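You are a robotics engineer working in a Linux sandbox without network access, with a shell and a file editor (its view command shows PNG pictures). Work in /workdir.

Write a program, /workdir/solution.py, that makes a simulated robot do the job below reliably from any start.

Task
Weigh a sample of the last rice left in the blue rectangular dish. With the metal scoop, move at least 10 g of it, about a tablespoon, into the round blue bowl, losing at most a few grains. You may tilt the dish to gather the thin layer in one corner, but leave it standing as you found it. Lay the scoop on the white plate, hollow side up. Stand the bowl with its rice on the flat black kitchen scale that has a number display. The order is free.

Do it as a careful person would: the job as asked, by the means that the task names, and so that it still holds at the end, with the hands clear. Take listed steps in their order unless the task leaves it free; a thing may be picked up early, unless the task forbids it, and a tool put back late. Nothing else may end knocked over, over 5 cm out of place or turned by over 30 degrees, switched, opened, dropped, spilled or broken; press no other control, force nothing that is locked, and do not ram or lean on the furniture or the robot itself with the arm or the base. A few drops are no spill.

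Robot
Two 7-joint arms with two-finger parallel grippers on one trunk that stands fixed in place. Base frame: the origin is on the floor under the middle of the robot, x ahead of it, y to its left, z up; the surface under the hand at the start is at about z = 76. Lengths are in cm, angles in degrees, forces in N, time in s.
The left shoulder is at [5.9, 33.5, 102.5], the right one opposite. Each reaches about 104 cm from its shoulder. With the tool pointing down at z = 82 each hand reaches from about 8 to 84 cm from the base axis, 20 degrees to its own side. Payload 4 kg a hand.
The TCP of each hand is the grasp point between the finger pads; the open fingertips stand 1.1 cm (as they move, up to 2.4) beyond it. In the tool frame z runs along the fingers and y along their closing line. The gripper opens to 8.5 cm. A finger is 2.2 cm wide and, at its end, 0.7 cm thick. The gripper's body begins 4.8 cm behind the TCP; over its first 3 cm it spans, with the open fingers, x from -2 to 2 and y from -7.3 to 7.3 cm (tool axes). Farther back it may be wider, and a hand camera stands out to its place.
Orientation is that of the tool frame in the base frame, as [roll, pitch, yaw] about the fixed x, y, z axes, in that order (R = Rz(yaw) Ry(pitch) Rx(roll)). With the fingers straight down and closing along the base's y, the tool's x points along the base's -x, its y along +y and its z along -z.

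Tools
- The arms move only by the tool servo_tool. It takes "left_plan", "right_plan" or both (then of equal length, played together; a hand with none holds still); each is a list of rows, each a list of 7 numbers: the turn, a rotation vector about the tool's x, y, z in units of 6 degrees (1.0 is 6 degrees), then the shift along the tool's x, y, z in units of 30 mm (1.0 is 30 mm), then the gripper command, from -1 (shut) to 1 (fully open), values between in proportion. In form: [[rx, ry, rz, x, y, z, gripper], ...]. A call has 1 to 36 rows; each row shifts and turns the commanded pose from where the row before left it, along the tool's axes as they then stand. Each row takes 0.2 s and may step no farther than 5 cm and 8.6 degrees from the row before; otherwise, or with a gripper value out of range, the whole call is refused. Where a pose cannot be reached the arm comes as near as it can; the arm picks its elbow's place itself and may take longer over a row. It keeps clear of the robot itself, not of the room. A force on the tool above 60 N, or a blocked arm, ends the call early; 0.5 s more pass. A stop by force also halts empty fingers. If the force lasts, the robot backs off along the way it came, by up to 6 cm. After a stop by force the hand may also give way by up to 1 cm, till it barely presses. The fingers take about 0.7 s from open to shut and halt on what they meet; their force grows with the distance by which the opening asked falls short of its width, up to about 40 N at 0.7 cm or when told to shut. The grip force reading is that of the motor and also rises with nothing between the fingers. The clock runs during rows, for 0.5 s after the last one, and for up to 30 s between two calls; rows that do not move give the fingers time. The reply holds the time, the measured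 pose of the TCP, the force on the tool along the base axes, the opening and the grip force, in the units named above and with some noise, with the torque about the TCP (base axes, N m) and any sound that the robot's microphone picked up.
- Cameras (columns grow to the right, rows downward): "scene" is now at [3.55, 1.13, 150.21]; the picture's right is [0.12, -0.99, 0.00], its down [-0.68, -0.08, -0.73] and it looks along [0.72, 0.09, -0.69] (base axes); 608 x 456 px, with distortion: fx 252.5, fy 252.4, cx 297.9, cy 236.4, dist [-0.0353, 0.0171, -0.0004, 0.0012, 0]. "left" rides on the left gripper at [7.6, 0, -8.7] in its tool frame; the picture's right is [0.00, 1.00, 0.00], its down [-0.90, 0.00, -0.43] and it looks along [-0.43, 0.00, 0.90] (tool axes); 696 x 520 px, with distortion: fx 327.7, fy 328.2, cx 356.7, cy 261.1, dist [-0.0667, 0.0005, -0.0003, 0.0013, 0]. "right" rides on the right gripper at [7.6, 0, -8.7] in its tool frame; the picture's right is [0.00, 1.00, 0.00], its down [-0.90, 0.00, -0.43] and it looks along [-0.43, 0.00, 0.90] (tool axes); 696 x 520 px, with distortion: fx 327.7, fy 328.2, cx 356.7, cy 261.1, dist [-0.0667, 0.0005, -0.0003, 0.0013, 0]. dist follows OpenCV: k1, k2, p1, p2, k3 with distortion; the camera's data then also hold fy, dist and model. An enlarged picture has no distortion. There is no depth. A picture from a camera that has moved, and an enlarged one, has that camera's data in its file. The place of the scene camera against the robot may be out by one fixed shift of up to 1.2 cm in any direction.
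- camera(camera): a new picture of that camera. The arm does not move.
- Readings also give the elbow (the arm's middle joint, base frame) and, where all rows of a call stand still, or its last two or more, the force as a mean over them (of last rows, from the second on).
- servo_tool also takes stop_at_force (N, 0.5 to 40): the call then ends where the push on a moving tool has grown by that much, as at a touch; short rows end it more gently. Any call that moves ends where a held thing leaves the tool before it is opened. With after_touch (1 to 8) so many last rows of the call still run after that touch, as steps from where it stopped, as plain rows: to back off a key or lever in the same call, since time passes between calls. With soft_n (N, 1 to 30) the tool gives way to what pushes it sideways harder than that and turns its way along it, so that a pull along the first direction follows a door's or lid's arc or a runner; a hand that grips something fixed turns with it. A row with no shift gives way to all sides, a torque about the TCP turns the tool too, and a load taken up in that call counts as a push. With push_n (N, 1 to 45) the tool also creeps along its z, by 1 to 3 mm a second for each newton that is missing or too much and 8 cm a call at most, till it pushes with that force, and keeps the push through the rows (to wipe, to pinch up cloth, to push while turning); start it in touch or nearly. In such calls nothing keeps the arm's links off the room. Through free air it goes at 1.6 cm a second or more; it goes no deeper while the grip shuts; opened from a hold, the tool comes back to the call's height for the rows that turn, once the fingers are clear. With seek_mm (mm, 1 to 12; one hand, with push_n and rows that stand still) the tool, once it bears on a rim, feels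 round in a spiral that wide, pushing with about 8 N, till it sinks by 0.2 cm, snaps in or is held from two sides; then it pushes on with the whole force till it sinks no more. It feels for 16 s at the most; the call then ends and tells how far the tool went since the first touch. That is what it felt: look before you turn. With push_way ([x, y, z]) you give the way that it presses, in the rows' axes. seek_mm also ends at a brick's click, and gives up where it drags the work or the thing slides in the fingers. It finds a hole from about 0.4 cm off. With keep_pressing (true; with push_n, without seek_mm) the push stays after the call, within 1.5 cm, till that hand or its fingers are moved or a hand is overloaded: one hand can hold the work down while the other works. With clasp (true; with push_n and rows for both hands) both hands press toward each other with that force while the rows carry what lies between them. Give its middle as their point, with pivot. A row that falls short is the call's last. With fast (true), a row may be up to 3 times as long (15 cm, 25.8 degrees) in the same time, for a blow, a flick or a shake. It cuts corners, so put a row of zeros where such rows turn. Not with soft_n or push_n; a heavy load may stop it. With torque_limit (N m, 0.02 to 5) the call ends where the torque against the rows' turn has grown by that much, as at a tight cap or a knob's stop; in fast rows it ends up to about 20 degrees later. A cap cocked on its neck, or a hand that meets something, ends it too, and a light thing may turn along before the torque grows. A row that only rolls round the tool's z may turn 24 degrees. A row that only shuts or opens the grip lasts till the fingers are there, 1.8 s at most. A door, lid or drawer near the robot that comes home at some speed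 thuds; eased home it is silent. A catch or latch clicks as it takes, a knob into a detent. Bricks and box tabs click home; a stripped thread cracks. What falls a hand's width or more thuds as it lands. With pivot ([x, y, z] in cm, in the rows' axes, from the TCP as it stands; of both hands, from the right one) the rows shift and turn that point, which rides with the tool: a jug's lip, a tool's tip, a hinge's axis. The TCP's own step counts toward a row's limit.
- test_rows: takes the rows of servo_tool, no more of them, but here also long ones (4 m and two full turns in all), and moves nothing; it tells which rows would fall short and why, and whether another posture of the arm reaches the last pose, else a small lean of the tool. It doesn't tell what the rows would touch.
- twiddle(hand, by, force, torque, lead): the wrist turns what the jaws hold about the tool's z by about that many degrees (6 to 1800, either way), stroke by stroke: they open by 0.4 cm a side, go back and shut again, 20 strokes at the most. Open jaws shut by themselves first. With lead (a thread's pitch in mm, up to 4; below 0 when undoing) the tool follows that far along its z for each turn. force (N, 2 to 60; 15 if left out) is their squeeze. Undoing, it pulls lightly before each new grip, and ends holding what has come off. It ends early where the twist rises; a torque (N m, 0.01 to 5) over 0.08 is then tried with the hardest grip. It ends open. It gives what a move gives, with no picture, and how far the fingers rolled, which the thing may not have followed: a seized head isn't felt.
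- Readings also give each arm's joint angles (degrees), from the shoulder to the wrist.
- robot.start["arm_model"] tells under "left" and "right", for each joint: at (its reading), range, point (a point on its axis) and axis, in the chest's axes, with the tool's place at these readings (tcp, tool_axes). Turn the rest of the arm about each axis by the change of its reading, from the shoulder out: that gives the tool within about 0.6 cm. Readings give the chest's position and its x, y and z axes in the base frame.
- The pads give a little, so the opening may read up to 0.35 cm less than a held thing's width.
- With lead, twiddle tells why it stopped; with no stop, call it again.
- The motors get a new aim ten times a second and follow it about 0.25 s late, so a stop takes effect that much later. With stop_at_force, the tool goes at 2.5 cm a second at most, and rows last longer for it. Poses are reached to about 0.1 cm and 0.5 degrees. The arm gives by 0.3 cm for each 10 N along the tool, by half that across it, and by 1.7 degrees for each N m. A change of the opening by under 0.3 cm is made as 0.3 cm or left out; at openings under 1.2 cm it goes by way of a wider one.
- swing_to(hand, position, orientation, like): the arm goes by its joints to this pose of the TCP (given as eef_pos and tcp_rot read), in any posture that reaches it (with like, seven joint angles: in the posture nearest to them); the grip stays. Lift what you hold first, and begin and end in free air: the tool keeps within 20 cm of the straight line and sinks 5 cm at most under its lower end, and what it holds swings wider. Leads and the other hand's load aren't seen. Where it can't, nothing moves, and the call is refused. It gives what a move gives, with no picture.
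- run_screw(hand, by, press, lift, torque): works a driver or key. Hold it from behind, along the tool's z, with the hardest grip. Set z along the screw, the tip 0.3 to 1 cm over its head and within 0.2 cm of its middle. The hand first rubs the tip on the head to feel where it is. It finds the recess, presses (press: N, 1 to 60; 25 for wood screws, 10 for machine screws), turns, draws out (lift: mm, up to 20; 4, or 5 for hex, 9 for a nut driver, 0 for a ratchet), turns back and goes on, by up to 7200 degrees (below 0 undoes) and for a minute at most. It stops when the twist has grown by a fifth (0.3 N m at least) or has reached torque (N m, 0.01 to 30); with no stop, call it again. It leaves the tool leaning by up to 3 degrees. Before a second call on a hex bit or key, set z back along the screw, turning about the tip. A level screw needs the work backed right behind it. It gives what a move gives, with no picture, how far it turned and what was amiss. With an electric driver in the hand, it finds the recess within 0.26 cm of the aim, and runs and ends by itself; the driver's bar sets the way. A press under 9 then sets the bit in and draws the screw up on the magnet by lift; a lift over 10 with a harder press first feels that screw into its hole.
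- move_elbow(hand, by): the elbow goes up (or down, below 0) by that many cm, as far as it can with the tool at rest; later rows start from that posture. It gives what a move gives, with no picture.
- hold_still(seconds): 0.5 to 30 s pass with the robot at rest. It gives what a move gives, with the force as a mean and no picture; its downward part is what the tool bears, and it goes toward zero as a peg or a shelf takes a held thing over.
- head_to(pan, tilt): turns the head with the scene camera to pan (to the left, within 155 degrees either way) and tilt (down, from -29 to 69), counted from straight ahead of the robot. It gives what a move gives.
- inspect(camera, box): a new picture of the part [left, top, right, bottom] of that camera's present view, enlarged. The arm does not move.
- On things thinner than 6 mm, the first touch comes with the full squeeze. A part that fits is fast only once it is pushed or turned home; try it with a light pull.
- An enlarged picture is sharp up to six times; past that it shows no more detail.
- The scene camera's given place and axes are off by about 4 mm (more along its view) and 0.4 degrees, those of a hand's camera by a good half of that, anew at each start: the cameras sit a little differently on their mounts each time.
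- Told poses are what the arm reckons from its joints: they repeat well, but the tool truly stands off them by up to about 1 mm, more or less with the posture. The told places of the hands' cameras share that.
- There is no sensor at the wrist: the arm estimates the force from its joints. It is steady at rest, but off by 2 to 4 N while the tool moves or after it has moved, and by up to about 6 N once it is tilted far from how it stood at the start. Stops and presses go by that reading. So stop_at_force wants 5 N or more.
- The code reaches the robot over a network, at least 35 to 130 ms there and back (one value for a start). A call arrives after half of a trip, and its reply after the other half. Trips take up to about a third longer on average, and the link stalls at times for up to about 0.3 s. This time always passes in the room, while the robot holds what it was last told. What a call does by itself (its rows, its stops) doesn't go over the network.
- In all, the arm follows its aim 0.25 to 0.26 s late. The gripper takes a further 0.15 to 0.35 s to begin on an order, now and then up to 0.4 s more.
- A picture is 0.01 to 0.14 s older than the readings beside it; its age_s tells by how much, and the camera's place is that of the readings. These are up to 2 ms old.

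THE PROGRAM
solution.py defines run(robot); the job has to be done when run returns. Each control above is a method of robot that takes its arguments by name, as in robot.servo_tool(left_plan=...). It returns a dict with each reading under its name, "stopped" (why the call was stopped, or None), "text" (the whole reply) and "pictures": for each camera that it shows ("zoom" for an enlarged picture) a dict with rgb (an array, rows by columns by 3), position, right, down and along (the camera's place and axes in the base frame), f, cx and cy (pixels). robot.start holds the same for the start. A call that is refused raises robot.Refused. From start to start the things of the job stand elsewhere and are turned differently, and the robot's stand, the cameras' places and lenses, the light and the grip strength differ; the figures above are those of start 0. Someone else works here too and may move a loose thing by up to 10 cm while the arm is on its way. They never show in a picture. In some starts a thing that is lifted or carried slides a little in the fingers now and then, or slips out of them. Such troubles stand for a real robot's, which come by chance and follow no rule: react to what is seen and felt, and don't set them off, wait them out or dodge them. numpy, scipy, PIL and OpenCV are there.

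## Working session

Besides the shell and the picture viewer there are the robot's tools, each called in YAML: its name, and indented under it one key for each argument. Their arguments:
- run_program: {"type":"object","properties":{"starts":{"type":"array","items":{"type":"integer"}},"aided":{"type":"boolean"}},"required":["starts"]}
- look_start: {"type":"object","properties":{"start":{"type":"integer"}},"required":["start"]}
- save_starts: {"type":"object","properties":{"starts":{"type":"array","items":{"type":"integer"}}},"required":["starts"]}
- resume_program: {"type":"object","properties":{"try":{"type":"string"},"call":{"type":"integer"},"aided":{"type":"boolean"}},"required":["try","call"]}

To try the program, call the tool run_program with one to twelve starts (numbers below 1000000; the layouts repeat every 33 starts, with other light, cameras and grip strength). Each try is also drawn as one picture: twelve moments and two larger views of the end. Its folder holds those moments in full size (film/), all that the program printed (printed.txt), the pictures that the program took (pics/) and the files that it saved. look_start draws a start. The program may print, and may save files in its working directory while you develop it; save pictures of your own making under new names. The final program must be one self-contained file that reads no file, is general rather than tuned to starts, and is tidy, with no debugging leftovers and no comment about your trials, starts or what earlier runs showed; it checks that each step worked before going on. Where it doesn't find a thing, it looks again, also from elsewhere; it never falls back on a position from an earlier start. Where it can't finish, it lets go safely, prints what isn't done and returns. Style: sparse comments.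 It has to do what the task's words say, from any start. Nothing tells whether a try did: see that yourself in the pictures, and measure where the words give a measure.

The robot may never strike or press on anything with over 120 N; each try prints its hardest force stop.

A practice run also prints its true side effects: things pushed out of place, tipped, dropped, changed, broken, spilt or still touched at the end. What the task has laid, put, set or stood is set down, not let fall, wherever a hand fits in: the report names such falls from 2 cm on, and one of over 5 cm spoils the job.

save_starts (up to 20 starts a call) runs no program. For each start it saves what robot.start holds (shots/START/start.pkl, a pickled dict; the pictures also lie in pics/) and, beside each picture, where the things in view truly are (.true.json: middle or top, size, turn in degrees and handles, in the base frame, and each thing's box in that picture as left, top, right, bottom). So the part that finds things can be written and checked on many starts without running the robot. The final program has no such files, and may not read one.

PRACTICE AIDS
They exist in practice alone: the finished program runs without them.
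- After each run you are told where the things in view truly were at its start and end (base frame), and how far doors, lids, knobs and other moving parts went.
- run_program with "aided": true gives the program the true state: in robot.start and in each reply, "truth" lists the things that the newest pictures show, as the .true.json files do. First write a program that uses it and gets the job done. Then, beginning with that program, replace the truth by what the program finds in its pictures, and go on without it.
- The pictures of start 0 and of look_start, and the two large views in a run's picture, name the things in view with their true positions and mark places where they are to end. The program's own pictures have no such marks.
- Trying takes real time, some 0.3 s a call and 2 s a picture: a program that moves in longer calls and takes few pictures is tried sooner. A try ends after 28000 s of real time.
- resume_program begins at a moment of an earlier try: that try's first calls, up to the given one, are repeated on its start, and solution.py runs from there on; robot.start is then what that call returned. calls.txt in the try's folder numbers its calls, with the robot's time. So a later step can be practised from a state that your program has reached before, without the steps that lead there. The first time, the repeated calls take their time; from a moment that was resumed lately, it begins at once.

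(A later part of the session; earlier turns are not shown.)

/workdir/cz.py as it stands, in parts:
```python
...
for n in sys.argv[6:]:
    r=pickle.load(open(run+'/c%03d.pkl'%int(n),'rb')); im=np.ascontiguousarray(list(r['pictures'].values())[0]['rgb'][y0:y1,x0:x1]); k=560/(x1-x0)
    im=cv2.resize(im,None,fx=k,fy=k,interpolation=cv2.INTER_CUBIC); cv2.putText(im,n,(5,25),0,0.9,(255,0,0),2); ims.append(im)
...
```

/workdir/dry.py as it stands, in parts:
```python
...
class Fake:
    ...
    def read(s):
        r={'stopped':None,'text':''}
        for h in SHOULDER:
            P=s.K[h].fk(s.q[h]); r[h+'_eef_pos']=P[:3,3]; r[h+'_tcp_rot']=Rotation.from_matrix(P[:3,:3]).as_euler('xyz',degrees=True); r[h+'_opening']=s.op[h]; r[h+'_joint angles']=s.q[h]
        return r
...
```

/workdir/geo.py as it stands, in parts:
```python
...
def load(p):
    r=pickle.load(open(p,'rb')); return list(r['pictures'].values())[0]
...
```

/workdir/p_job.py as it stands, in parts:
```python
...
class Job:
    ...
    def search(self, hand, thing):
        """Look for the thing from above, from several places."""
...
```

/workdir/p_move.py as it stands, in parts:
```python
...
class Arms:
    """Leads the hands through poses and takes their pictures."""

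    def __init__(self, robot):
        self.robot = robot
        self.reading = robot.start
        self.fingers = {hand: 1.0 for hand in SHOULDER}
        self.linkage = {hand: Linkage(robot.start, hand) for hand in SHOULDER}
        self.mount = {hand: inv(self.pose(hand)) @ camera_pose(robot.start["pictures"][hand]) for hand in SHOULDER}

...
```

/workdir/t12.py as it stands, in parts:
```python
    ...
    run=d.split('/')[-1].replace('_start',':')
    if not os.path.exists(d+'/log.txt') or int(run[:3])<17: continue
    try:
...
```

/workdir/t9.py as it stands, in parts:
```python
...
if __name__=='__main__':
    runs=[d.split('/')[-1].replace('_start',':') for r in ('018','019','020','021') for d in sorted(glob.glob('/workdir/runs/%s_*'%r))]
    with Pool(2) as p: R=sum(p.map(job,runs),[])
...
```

View /workdir/v/a.png

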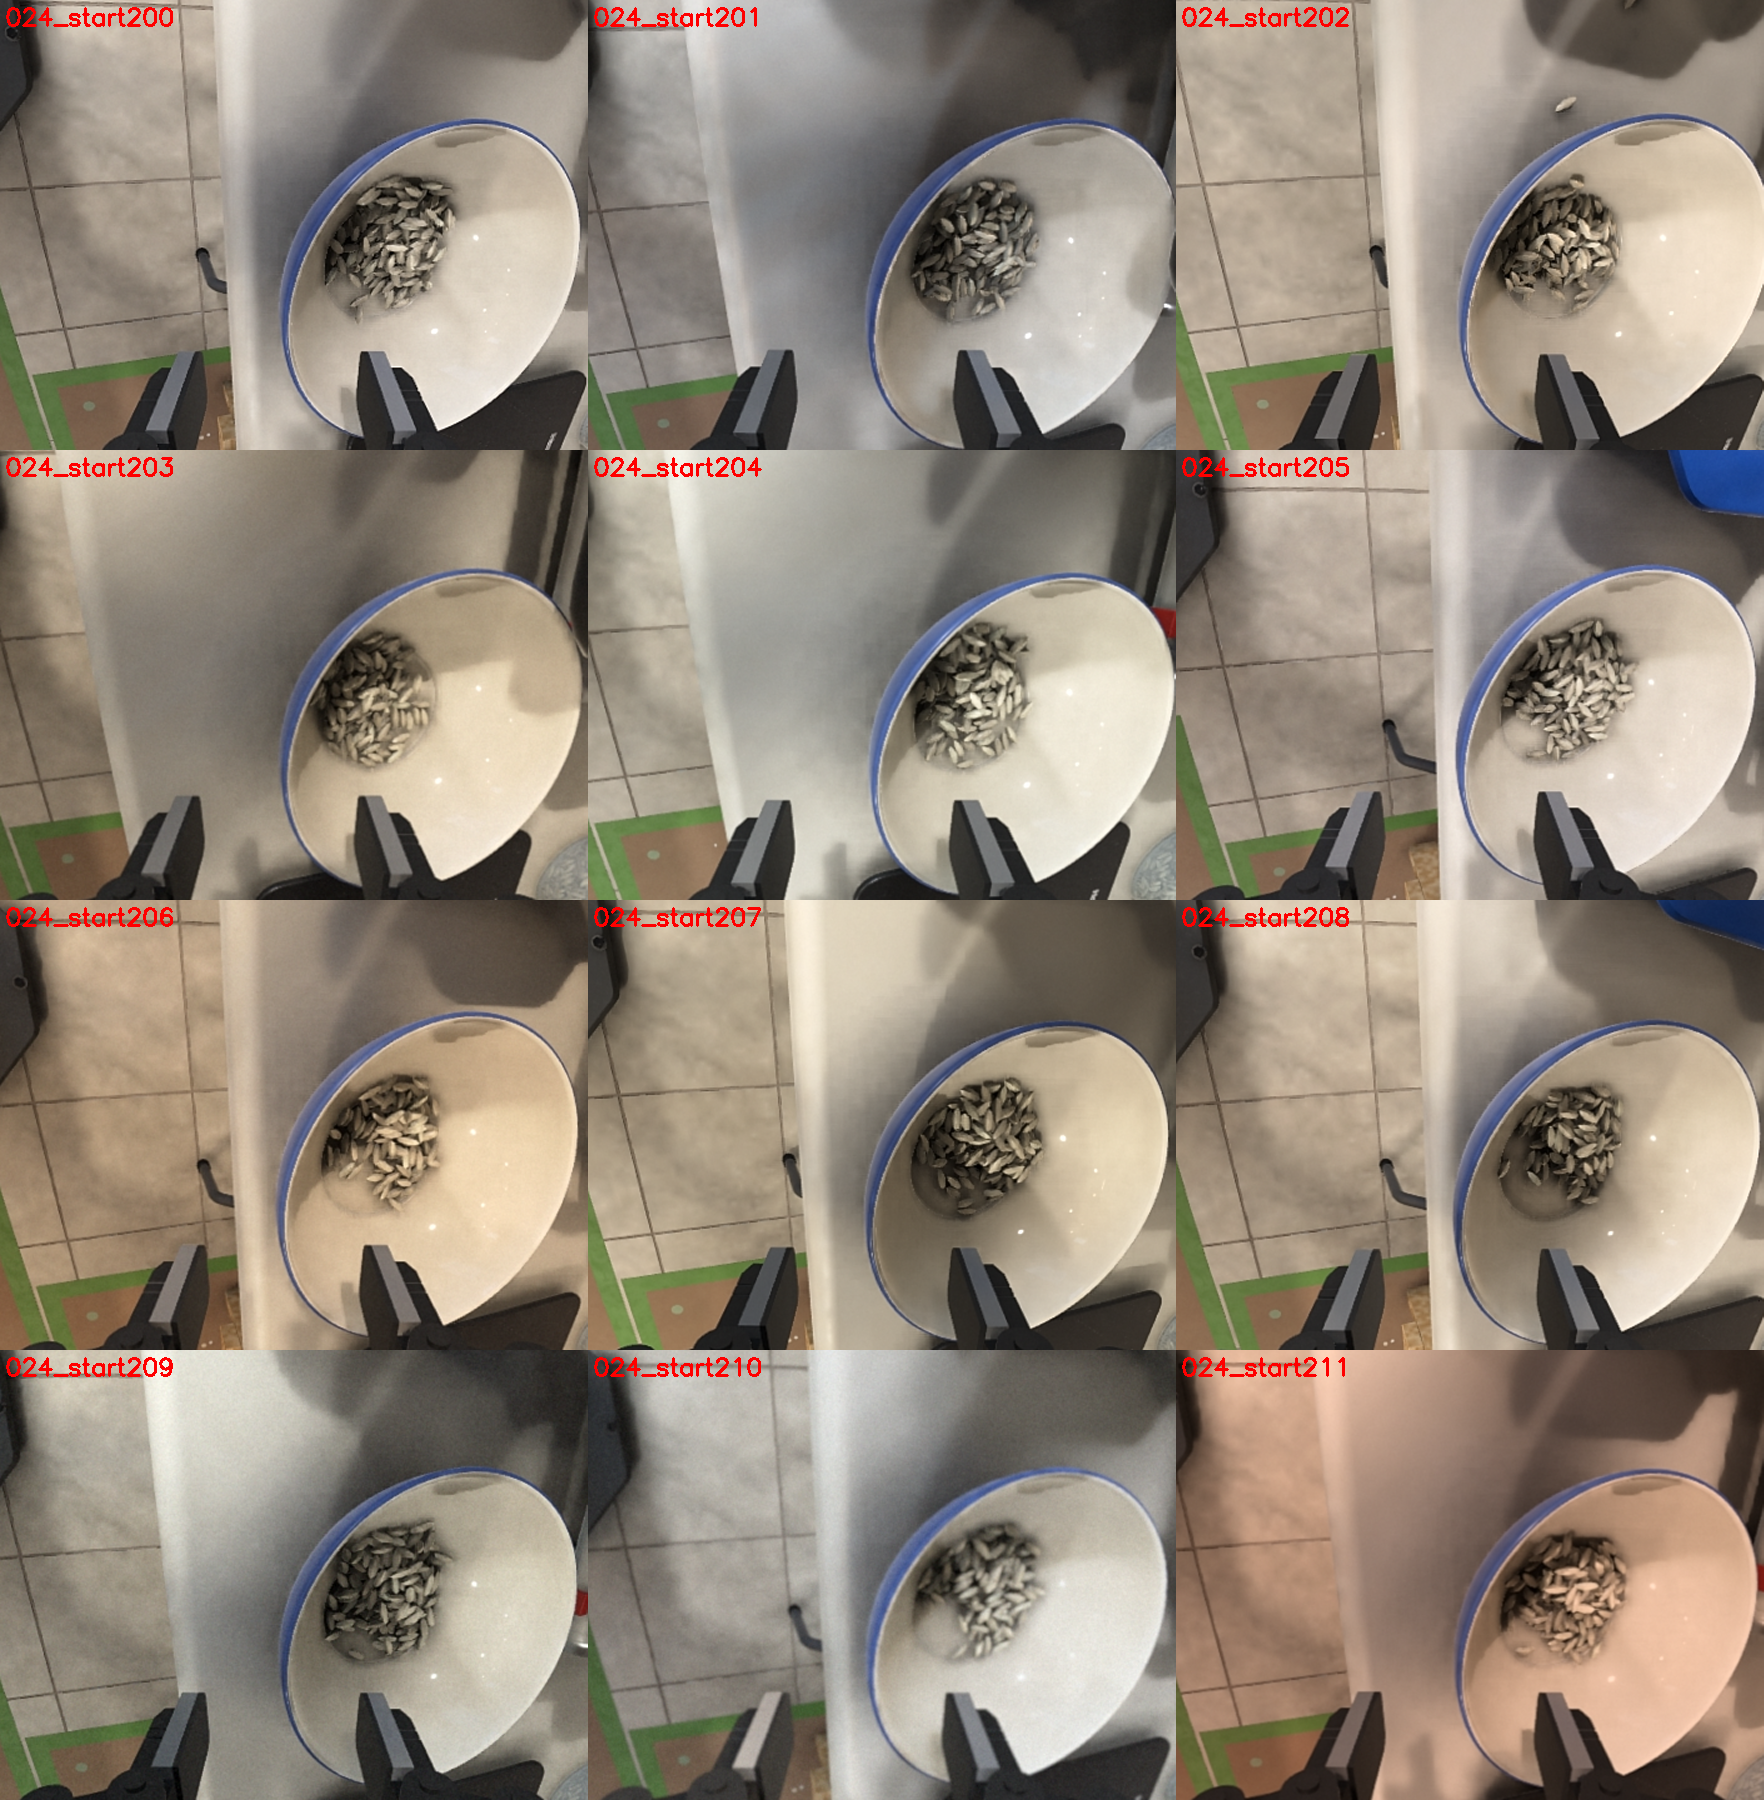

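```bash
cd /workdir && cat > gl.py <<'E'
import sys,glob,pickle,re,numpy as np,cv2
# usage: gl.py RUN : the right hand's view from above before take_bowl, for lost grains
ims=[]
for d in sorted(glob.glob('/workdir/runs/%s_*'%sys.argv[1])):
    if len(sys.argv)>2 and d.split('start')[-1] not in sys.argv[2:]: continue
    L=open(d+'/log.txt').read()
    k=re.search(r"#(\d+) \S*take_bowl\S* \{'camera'",L)
    if not k: continue
    m=re.findall(r"#(\d+) \S* \{'camera': 'right'\}",L[:k.start()])
    r=pickle.load(open(d+'/c%03d.pkl'%int(m[-1]),'rb')); im=np.ascontiguousarray(list(r['pictures'].values())[0]['rgb'])
    im=cv2.resize(im[0:300,160:560],None,fx=1.5,fy=1.5,interpolation=cv2.INTER_CUBIC)
    cv2.putText(im,d.split('/')[-1],(5,25),0,0.8,(255,0,0),2); ims.append(im)
c=3
while len(ims)%c: ims.append(ims[0]*0)
cv2.imwrite('/workdir/v/a.png',np.vstack([np.hstack(ims[i:i+c]) for i in range(0,len(ims),c)])[...,::-1])
E
python3 gl.py 024; sed -n 1,137p runs/024_start202/log.txt | cut -c1-190
```

```text
#1 t=16.0 swing_to left [-4.1, 32.2, -5.6, 50.0, 1.0, 95.7, 169.7]
#2 t=20.2 swing_to right [7.0, 31.5, -3.3, 50.9, -0.3, 94.3, 170.7]
#3 survey {'camera': 'left'}
#4 survey {'camera': 'right'}
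    find sandwich press handle 0.89 seen 0.88 [ 76.41 -16.74] -0 
    spot sandwich press handle True [ 76.41 -16.74]
    find dish 0.87 seen 0.74 [67.52 -4.34] 82 ('err', array([0.42, 0.06]), 82.0, 0)
    spot dish True [67.52 -4.34]
    find scale 0.88 seen 0.88 [ 75.03 -51.19] 1 
    spot scale True [ 75.03 -51.19]
    find bowl 1.00 seen 1.00 [ 66.24 -31.88] 0 ('err', array([ 0.24, -0.18]), 9.0, 0)
    spot bowl True [ 66.24 -31.88]
    find scoop 0.84 seen 1.00 [70.38 17.25] -0 ('err', array([0.38, 0.25]), -180.0, 0)
    spot scoop True [68.13 16.81]
    find plate 0.96 seen 1.00 [74.28 37.64] 0 ('err', array([ 0.18, -0.16]), 92.0, 0)
    spot plate True [74.28 37.64]
#5 t=27.6 approach_scoop left rows=24 [65.04, 16.51, 83.63] F [-1.5, 2.2, -0.6] op 4.93 0.0 [37, 44, 17, 119, -21, -32, -6] 
#5 t=27.6 approach_scoop right rows=24 [60.54, -52.37, 110.3] F [-1.4, 1.2, -0.3] op 8.51 0.0 [-34, 46, 2, 33, -33, 109, 141] 
#6 approach_scoop {'camera': 'left'}
    find scoop 0.79 seen 0.83 [69.97 16.81] 0 ('err', array([-0.03, -0.19]), -180.0, 0)
    spot scoop True [67.73 16.37]
#7 t=31.5  left rows=4 [64.75, 16.97, 78.58] F [-1.3, 1.2, -2.1] op 4.93 0.0 [35, 52, 14, 119, -20, -39, -9] 
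#8 t=33.4 shut_on_handle/set_fingers left rows=1 [64.74, 16.97, 78.6] F [-1.3, 0.8, -1.8] op 2.05 18.9 [35, 52, 14, 119, -20, -39, -9] 
#9 look_past_scoop {'camera': 'left'}
    held 0.88 [0.05 0.2  0.02] [3.2 0.9 0.7] lip [81.16 16.7  75.71] ('err', array([ 0.04, -0.02, -0.15]), array([ 0.05, -0.02,  0.  ]), [70.0, 17.1, 78.1])
    grain 0.9
#10 t=35.5  left rows=5 [65.01, 16.86, 91.64] F [-0.5, 2.3, -3.3] op 2.05 19.2 [42, 33, 24, 118, -25, -18, 0] 
#11 t=39.0  left rows=14 [68.78, 9.58, 97.49] F [0.9, 1.5, -2.1] op 1.96 19.2 [-5, 51, -34, 52, 0, 69, 90] 
#12 look_past_scoop {'camera': 'left'}
    held 0.69 [-0.94 -0.    0.15] [-11.9  14.6   0.8] lip [67.01 -0.79 85.61] ('err', array([-0.52, -0.14,  1.37]), array([0.14, 0.13, 1.11]), [69.1, 6.5, 92.9])
    grain 7.7
    find dish 0.88 seen 0.64 [67.4  -4.29] 82 ('err', array([0.3 , 0.11]), 82.0, 0)
    spot dish True [67.41 -4.29]
#13 t=41.8  left rows=3 [68.36, 8.88, 97.07] F [0.4, 1.2, -3.0] op 1.96 18.9 [-18, 54, -45, 66, -9, 54, 109] 
#14 look_past_scoop {'camera': 'left'}
    held 0.75 [ 0.01  0.02 -0.06] [ 0.6 -0.3  0. ] lip [67.07 -4.22 88.26] ('err', array([-0.74,  0.27,  1.2 ]), array([0.03, 0.37, 1.03]), [69.0, 4.7, 93.6])
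    grain 6.5
    find dish 0.87 seen 0.62 [67.43 -4.32] 83 ('err', array([0.33, 0.08]), 82.0, 0)
    spot dish True [67.41 -4.33]
#15 t=43.7  left rows=3 [68.42, 8.58, 91.28] F [0.7, 0.1, -1.3] op 1.96 19.0 [-5, 51, -33, 66, 1, 52, 100] 
#16 t=48.8  left rows=22 [67.47, 2.59, 85.64] F [0.7, 1.0, -4.4] op 1.72 20.0 [-21, 75, -57, 72, -10, 39, 121] 
#17 t=50.7  left rows=6 [67.76, 3.24, 93.1] F [0.9, 1.8, -3.5] op 1.72 20.1 [-21, 68, -58, 70, -11, 44, 115] 
#18 look_past_scoop {'camera': 'left'}
    held 0.64 [ 0.39 -0.19 -0.57] [ 7.6 -2.2  6.7] lip [ 67.94 -12.34  88.32] ('err', array([-0.13,  0.31,  0.01]), array([-0.63,  0.33,  0.53]), [68.0, -1.8, 91.6])
    grain 4.9
#19 t=53.3  left rows=2 [67.73, 3.26, 97.98] F [-0.8, 0.4, -3.7] op 1.72 19.3 [-21, 63, -57, 68, -13, 48, 112] 
#20 t=54.5  left rows=3 [67.87, 2.84, 98.21] F [0.4, 0.3, -2.8] op 1.72 19.7 [-10, 60, -47, 53, -8, 65, 98] 
#21 look_past_scoop {'camera': 'left'}
    held 0.78 [ 0.08 -0.   -0.06] [-0.5 -0.5  0.2] lip [ 66.58 -11.48  90.36] ('err', array([-0.06,  0.26,  0.13]), array([-0.56,  0.21,  0.63]), [67.6, -1.8, 95.6])
    grain 5.5
    find dish 0.52 seen 0.21 [67.45 -4.3 ] 83 ('err', array([0.35, 0.1 ]), 82.0, 0)
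    spot dish False 
#22 t=56.6  left rows=4 [68.01, 2.8, 91.13] F [1.0, 0.0, -2.3] op 1.72 19.6 [-11, 65, -47, 58, -7, 58, 102] 
#23 t=60.5  left rows=10 [67.98, 2.8, 83.65] F [-1.2, 2.1, 3.2] op 1.72 19.5 [-11, 71, -46, 60, -6, 52, 107] 
#24 t=62.1 reseat/set_fingers left rows=1 [67.99, 2.81, 83.65] F [-0.2, 1.2, -1.9] op 3.43 0.1 [-11, 71, -46, 60, -6, 53, 107] 
#25 t=63.7  left rows=5 [67.88, 3.55, 82.36] F [1.7, 1.0, -2.1] op 3.43 0.0 [-4, 68, -37, 53, -4, 60, 90] 
#26 t=65.0 shut_on_handle/set_fingers left rows=1 [67.86, 3.52, 82.35] F [1.6, 1.1, -2.4] op 2.09 18.0 [-4, 68, -37, 53, -4, 60, 90] 
#27 look_past_scoop {'camera': 'left'}
    held 0.79 [0.09 0.16 0.02] [-13.2  -3.2  -0.1] lip [ 65.59 -12.18  77.1 ] ('err', array([ 0.12, -0.06, -0.04]), array([ 0.32, -0.01,  0.02]), [67.4, -1.7, 81.2])
    grain 10.2
#28 t=67.1  left rows=5 [68.14, 3.5, 95.27] F [0.9, 1.2, -2.7] op 2.09 18.4 [-2, 60, -37, 44, -5, 74, 82] 
#29 look_past_scoop {'camera': 'left'}
    held 0.93 [ 0.02 -0.01 -0.12] [ 0.4 -0.4  0.4] lip [ 66.   -12.24  89.96] ('err', array([ 0.14, -0.1 , -0.21]), array([ 0.19, -0.04, -0.16]), [67.7, -1.7, 94.2])
    grain 10.0
#30 t=71.2  left rows=15 [57.49, -19.76, 93.32] F [-0.4, 1.3, -1.8] op 2.05 19.1 [48, 40, 4, 84, -7, 13, 24] 
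#31 look_past_scoop {'camera': 'left'}
    held 0.69 [-0.07 -0.05  0.11] [0.2 3.2 0.7] lip [ 66.39 -32.68  87.74] ('err', array([ 0.08, -0.07, -0.09]), array([ 0.2 ,  0.03, -0.01]), [60.5, -23.9, 92.2])
    grain 10.3
#32 watch_bowl/enlarge {'camera': 'right', 'box': [208, 40, 526, 278]}
    find bowl 0.91 seen 0.71 [ 66.02 -31.82] 0 ('err', array([ 0.02, -0.12]), 9.0, 0)
    spot bowl True [ 66.02 -31.83]
#33 t=77.9  left rows=23 [62.35, -28.7, 96.12] F [-0.2, 0.2, -3.4] op 2.05 18.5 [49, 51, 17, 64, -66, 31, -102] 
#34 t=80.8  left rows=9 [58.05, -22.78, 95.7] F [-0.5, 0.6, -3.5] op 2.05 18.8 [41, 51, 6, 101, -151, 59, -3] 
#35 look_past_scoop {'camera': 'left'}
    held 0.93 [ 0.    0.   -0.01] [ 0.4 -0.2  0. ] lip [ 66.11 -33.26  85.58] ('err', array([-0.01, -0.13, -0.01]), array([-0.11, -0.1 , -0.02]), [60.3, -25.8, 92.0])
    grain 0.1
#36 t=84.2  left rows=4 [62.34, -28.65, 104.09] F [0.2, 1.1, -2.7] op 2.05 18.6 [53, 47, 27, 59, -62, 40, -113] 
#37 t=90.2  left rows=26 [66.36, 10.09, 97.33] F [-0.7, 1.3, -2.7] op 2.05 18.9 [2, 43, -11, 62, -20, 66, 103] 
#38 look_past_scoop {'camera': 'left'}
    held 0.93 [-0.02 -0.01 -0.  ] [ 0.2 -0.1  0.1] lip [64.85 -3.78 88.4 ] ('err', array([ 0.06, -0.05, -0.07]), array([ 0.15, -0.08,  0.  ]), [66.0, 5.4, 95.1])
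    grain 0.6
    find dish 0.84 seen 0.56 [67.49 -4.37] 82 ('err', array([0.39, 0.03]), 82.0, 0)
    spot dish True [67.43 -4.36]
#39 t=91.9  left rows=3 [66.38, 9.69, 91.72] F [-0.4, 0.0, -1.9] op 2.05 18.5 [15, 46, -2, 61, -7, 64, 92] 
#40 t=97.2  left rows=23 [65.39, 3.66, 85.36] F [0.2, 0.7, -3.5] op 2.05 18.4 [-5, 58, -26, 72, -29, 48, 116] 
#41 t=99.2  left rows=6 [65.53, 4.43, 92.91] F [-0.4, 1.3, -3.0] op 2.05 18.3 [-5, 51, -26, 69, -28, 55, 111] 
#42 look_past_scoop {'camera': 'left'}
    held 0.78 [-0.13 -0.06  0.2 ] [-1.5  0.3  0.2] lip [ 63.69 -11.33  88.4 ] ('err', array([0.13, 0.06, 0.01]), array([0.11, 0.07, 0.16]), [65.0, -0.8, 92.2])
    grain 6.7
#43 t=103.3  left rows=15 [56.44, -20.4, 92.67] F [-1.4, 1.7, -2.7] op 2.05 18.3 [59, 41, 17, 89, -46, 8, 55] 
#44 look_past_scoop {'camera': 'left'}
    held 0.82 [ 0.04  0.   -0.09] [ 2.4 -0.4 -0.2] lip [ 65.96 -33.19  88.15] ('err', array([ 0.07,  0.01, -0.01]), array([0.  , 0.02, 0.08]), [59.5, -24.6, 91.9])
    grain 8.0
#45 watch_bowl/enlarge {'camera': 'right', 'box': [207, 38, 525, 276]}
    find bowl 0.90 seen 0.68 [ 66.05 -31.83] 0 ('err', array([ 0.05, -0.13]), 9.0, 0)
    spot bowl True [ 66.05 -31.83]
#46 t=109.4  left rows=23 [62.35, -28.85, 95.98] F [-1.3, 0.7, -3.9] op 2.0 19.2 [58, 53, 37, 66, -83, 38, -99] 
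#47 t=111.9  left rows=9 [58.13, -22.85, 95.69] F [-2.8, 0.7, -3.9] op 2.0 18.9 [60, 56, 34, 102, -156, 68, -22] 
#48 look_past_scoop {'camera': 'left'}
    held 0.80 [-0.15  0.    0.26] [-0.1 -0.6 -0.6] lip [ 66.27 -32.68  85.47] ('err', array([-0.03,  0.08,  0.11]), array([-0.34,  0.22, -0.09]), [60.3, -25.6, 91.8])
    grain 0.0
#49 t=115.0  left rows=4 [62.54, -29.04, 103.82] F [-0.5, 1.2, -2.0] op 2.0 18.7 [59, 50, 42, 59, -76, 46, -110] 
#50 t=120.8  left rows=26 [68.73, 14.19, 95.66] F [0.4, 0.3, -2.0] op 1.96 18.5 [8, 48, 15, 58, -44, 76, 118] 
#51 watch_bowl/enlarge {'camera': 'right', 'box': [206, 39, 524, 277]}
    find bowl 1.00 seen 1.00 [ 65.94 -31.64] 0 ('err', array([-0.06,  0.06]), 9.0, 0)
    spot bowl True [ 65.98 -31.71]
    grain 50.3
#52 t=125.1  left rows=15 [67.26, 40.43, 89.48] F [-1.7, 0.6, -2.6] op 1.96 18.6 [-9, 37, 17, 112, -107, 42, 137] 
#53 look_past_scoop {'camera': 'left'}
    held 0.90 [ 0.2   0.01 -0.3 ] [ 6.3 -0.7 -0.1] lip [82.62 34.65 87.2 ] ('err', array([ 0.06, -0.07, -0.14]), array([0.04, 0.03, 0.03]), [72.2, 38.8, 89.5])
    grain 0.6
    find plate 0.70 seen 0.37 [73.85 37.95] 0 ('err', array([-0.25,  0.15]), 92.0, 0)
    spot plate True [73.85 37.94]
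#54 t=127.3  left rows=5 [66.66, 40.8, 81.55] F [-0.9, 0.2, -2.7] op 1.96 18.8 [-13, 48, 16, 110, -111, 49, 140] 
#55 t=128.9  left rows=5 [66.69, 40.79, 79.53] F [0.2, -0.3, -2.0] op 1.96 18.5 [-13, 51, 16, 110, -114, 50, 143] 
#56 t=130.4 put_scoop_down/set_fingers left rows=1 [66.68, 40.74, 79.51] F [0.1, 0.4, -1.0] op 4.93 0.1 [-12, 51, 16, 110, -115, 50, 143] 
#57 t=132.0  left rows=5 [66.61, 40.8, 91.48] F [-0.2, 1.1, -2.2] op 4.93 0.0 [-12, 36, 17, 108, -95, 45, 122] 
#58 t=134.7  left rows=10 [55.22, 44.22, 110.75] F [0.1, 2.1, -1.2] op 4.93 0.0 [-3, 13, 24, 85, -24, 67, 116] 
#59 view_from_above {'camera': 'left'}
    find scoop 0.92 seen 1.00 [72.22 38.83] -16 ('err', array([ 0.62, -0.47]), 161.0, 4)
    find scoop 0.93 seen 1.00 [71.87 38.82] -16 ('err', array([ 0.27, -0.48]), 161.0, 4)
    find scoop 0.89 seen 1.00 [69.46 39.25] -18 ('err', array([-2.14, -0.05]), 161.0, 4)
    find scoop 0.87 seen 1.00 [68.05 39.3 ] -15 ('err', array([-3.55,  0.  ]), 161.0, 4)
    find scoop 0.82 seen 1.00 [72.15 38.88] -21 ('err', array([ 0.55, -0.42]), 161.0, 4)
    find scoop 0.85 seen 1.00 [70.14 38.68] -19 ('err', array([-1.46, -0.62]), 161.0, 4)
    spot scoop True [69.89 39.48]
    find plate 0.94 seen 0.79 [74.24 37.93] 0 ('err', array([0.14, 0.13]), 92.0, 0)
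    spot plate True [74.22 37.94]
#60 t=140.9  right rows=4 [57.87, -37.61, 111.08] F [-0.9, 0.4, -0.7] op 4.93 0.0 [-9, 19, 4, 72, -14, 77, 128] 
#61 view_from_above {'camera': 'right'}
    find bowl 1.00 seen 1.00 [ 66.05 -31.7 ] 0 ('err', array([ 0.05, -0.  ]), 9.0, 0)
    spot bowl True [ 66.05 -31.7 ]
    find scale 0.86 seen 0.69 [ 74.93 -51.25] -0 ('err', array([ 0.13, -0.25]), -90.0, 0)
    spot scale True [ 74.92 -51.15]
    find sandwich press handle 0.88 seen 0.84 [ 76.27 -16.45] -0 
    spot sandwich press handle True [ 76.27 -16.49]
#62 t=143.2  right rows=6 [57.14, -31.78, 87.31] F [-1.9, 1.8, 0.6] op 4.93 0.0 [7, 28, 8, 107, -7, 28, 95] 
```

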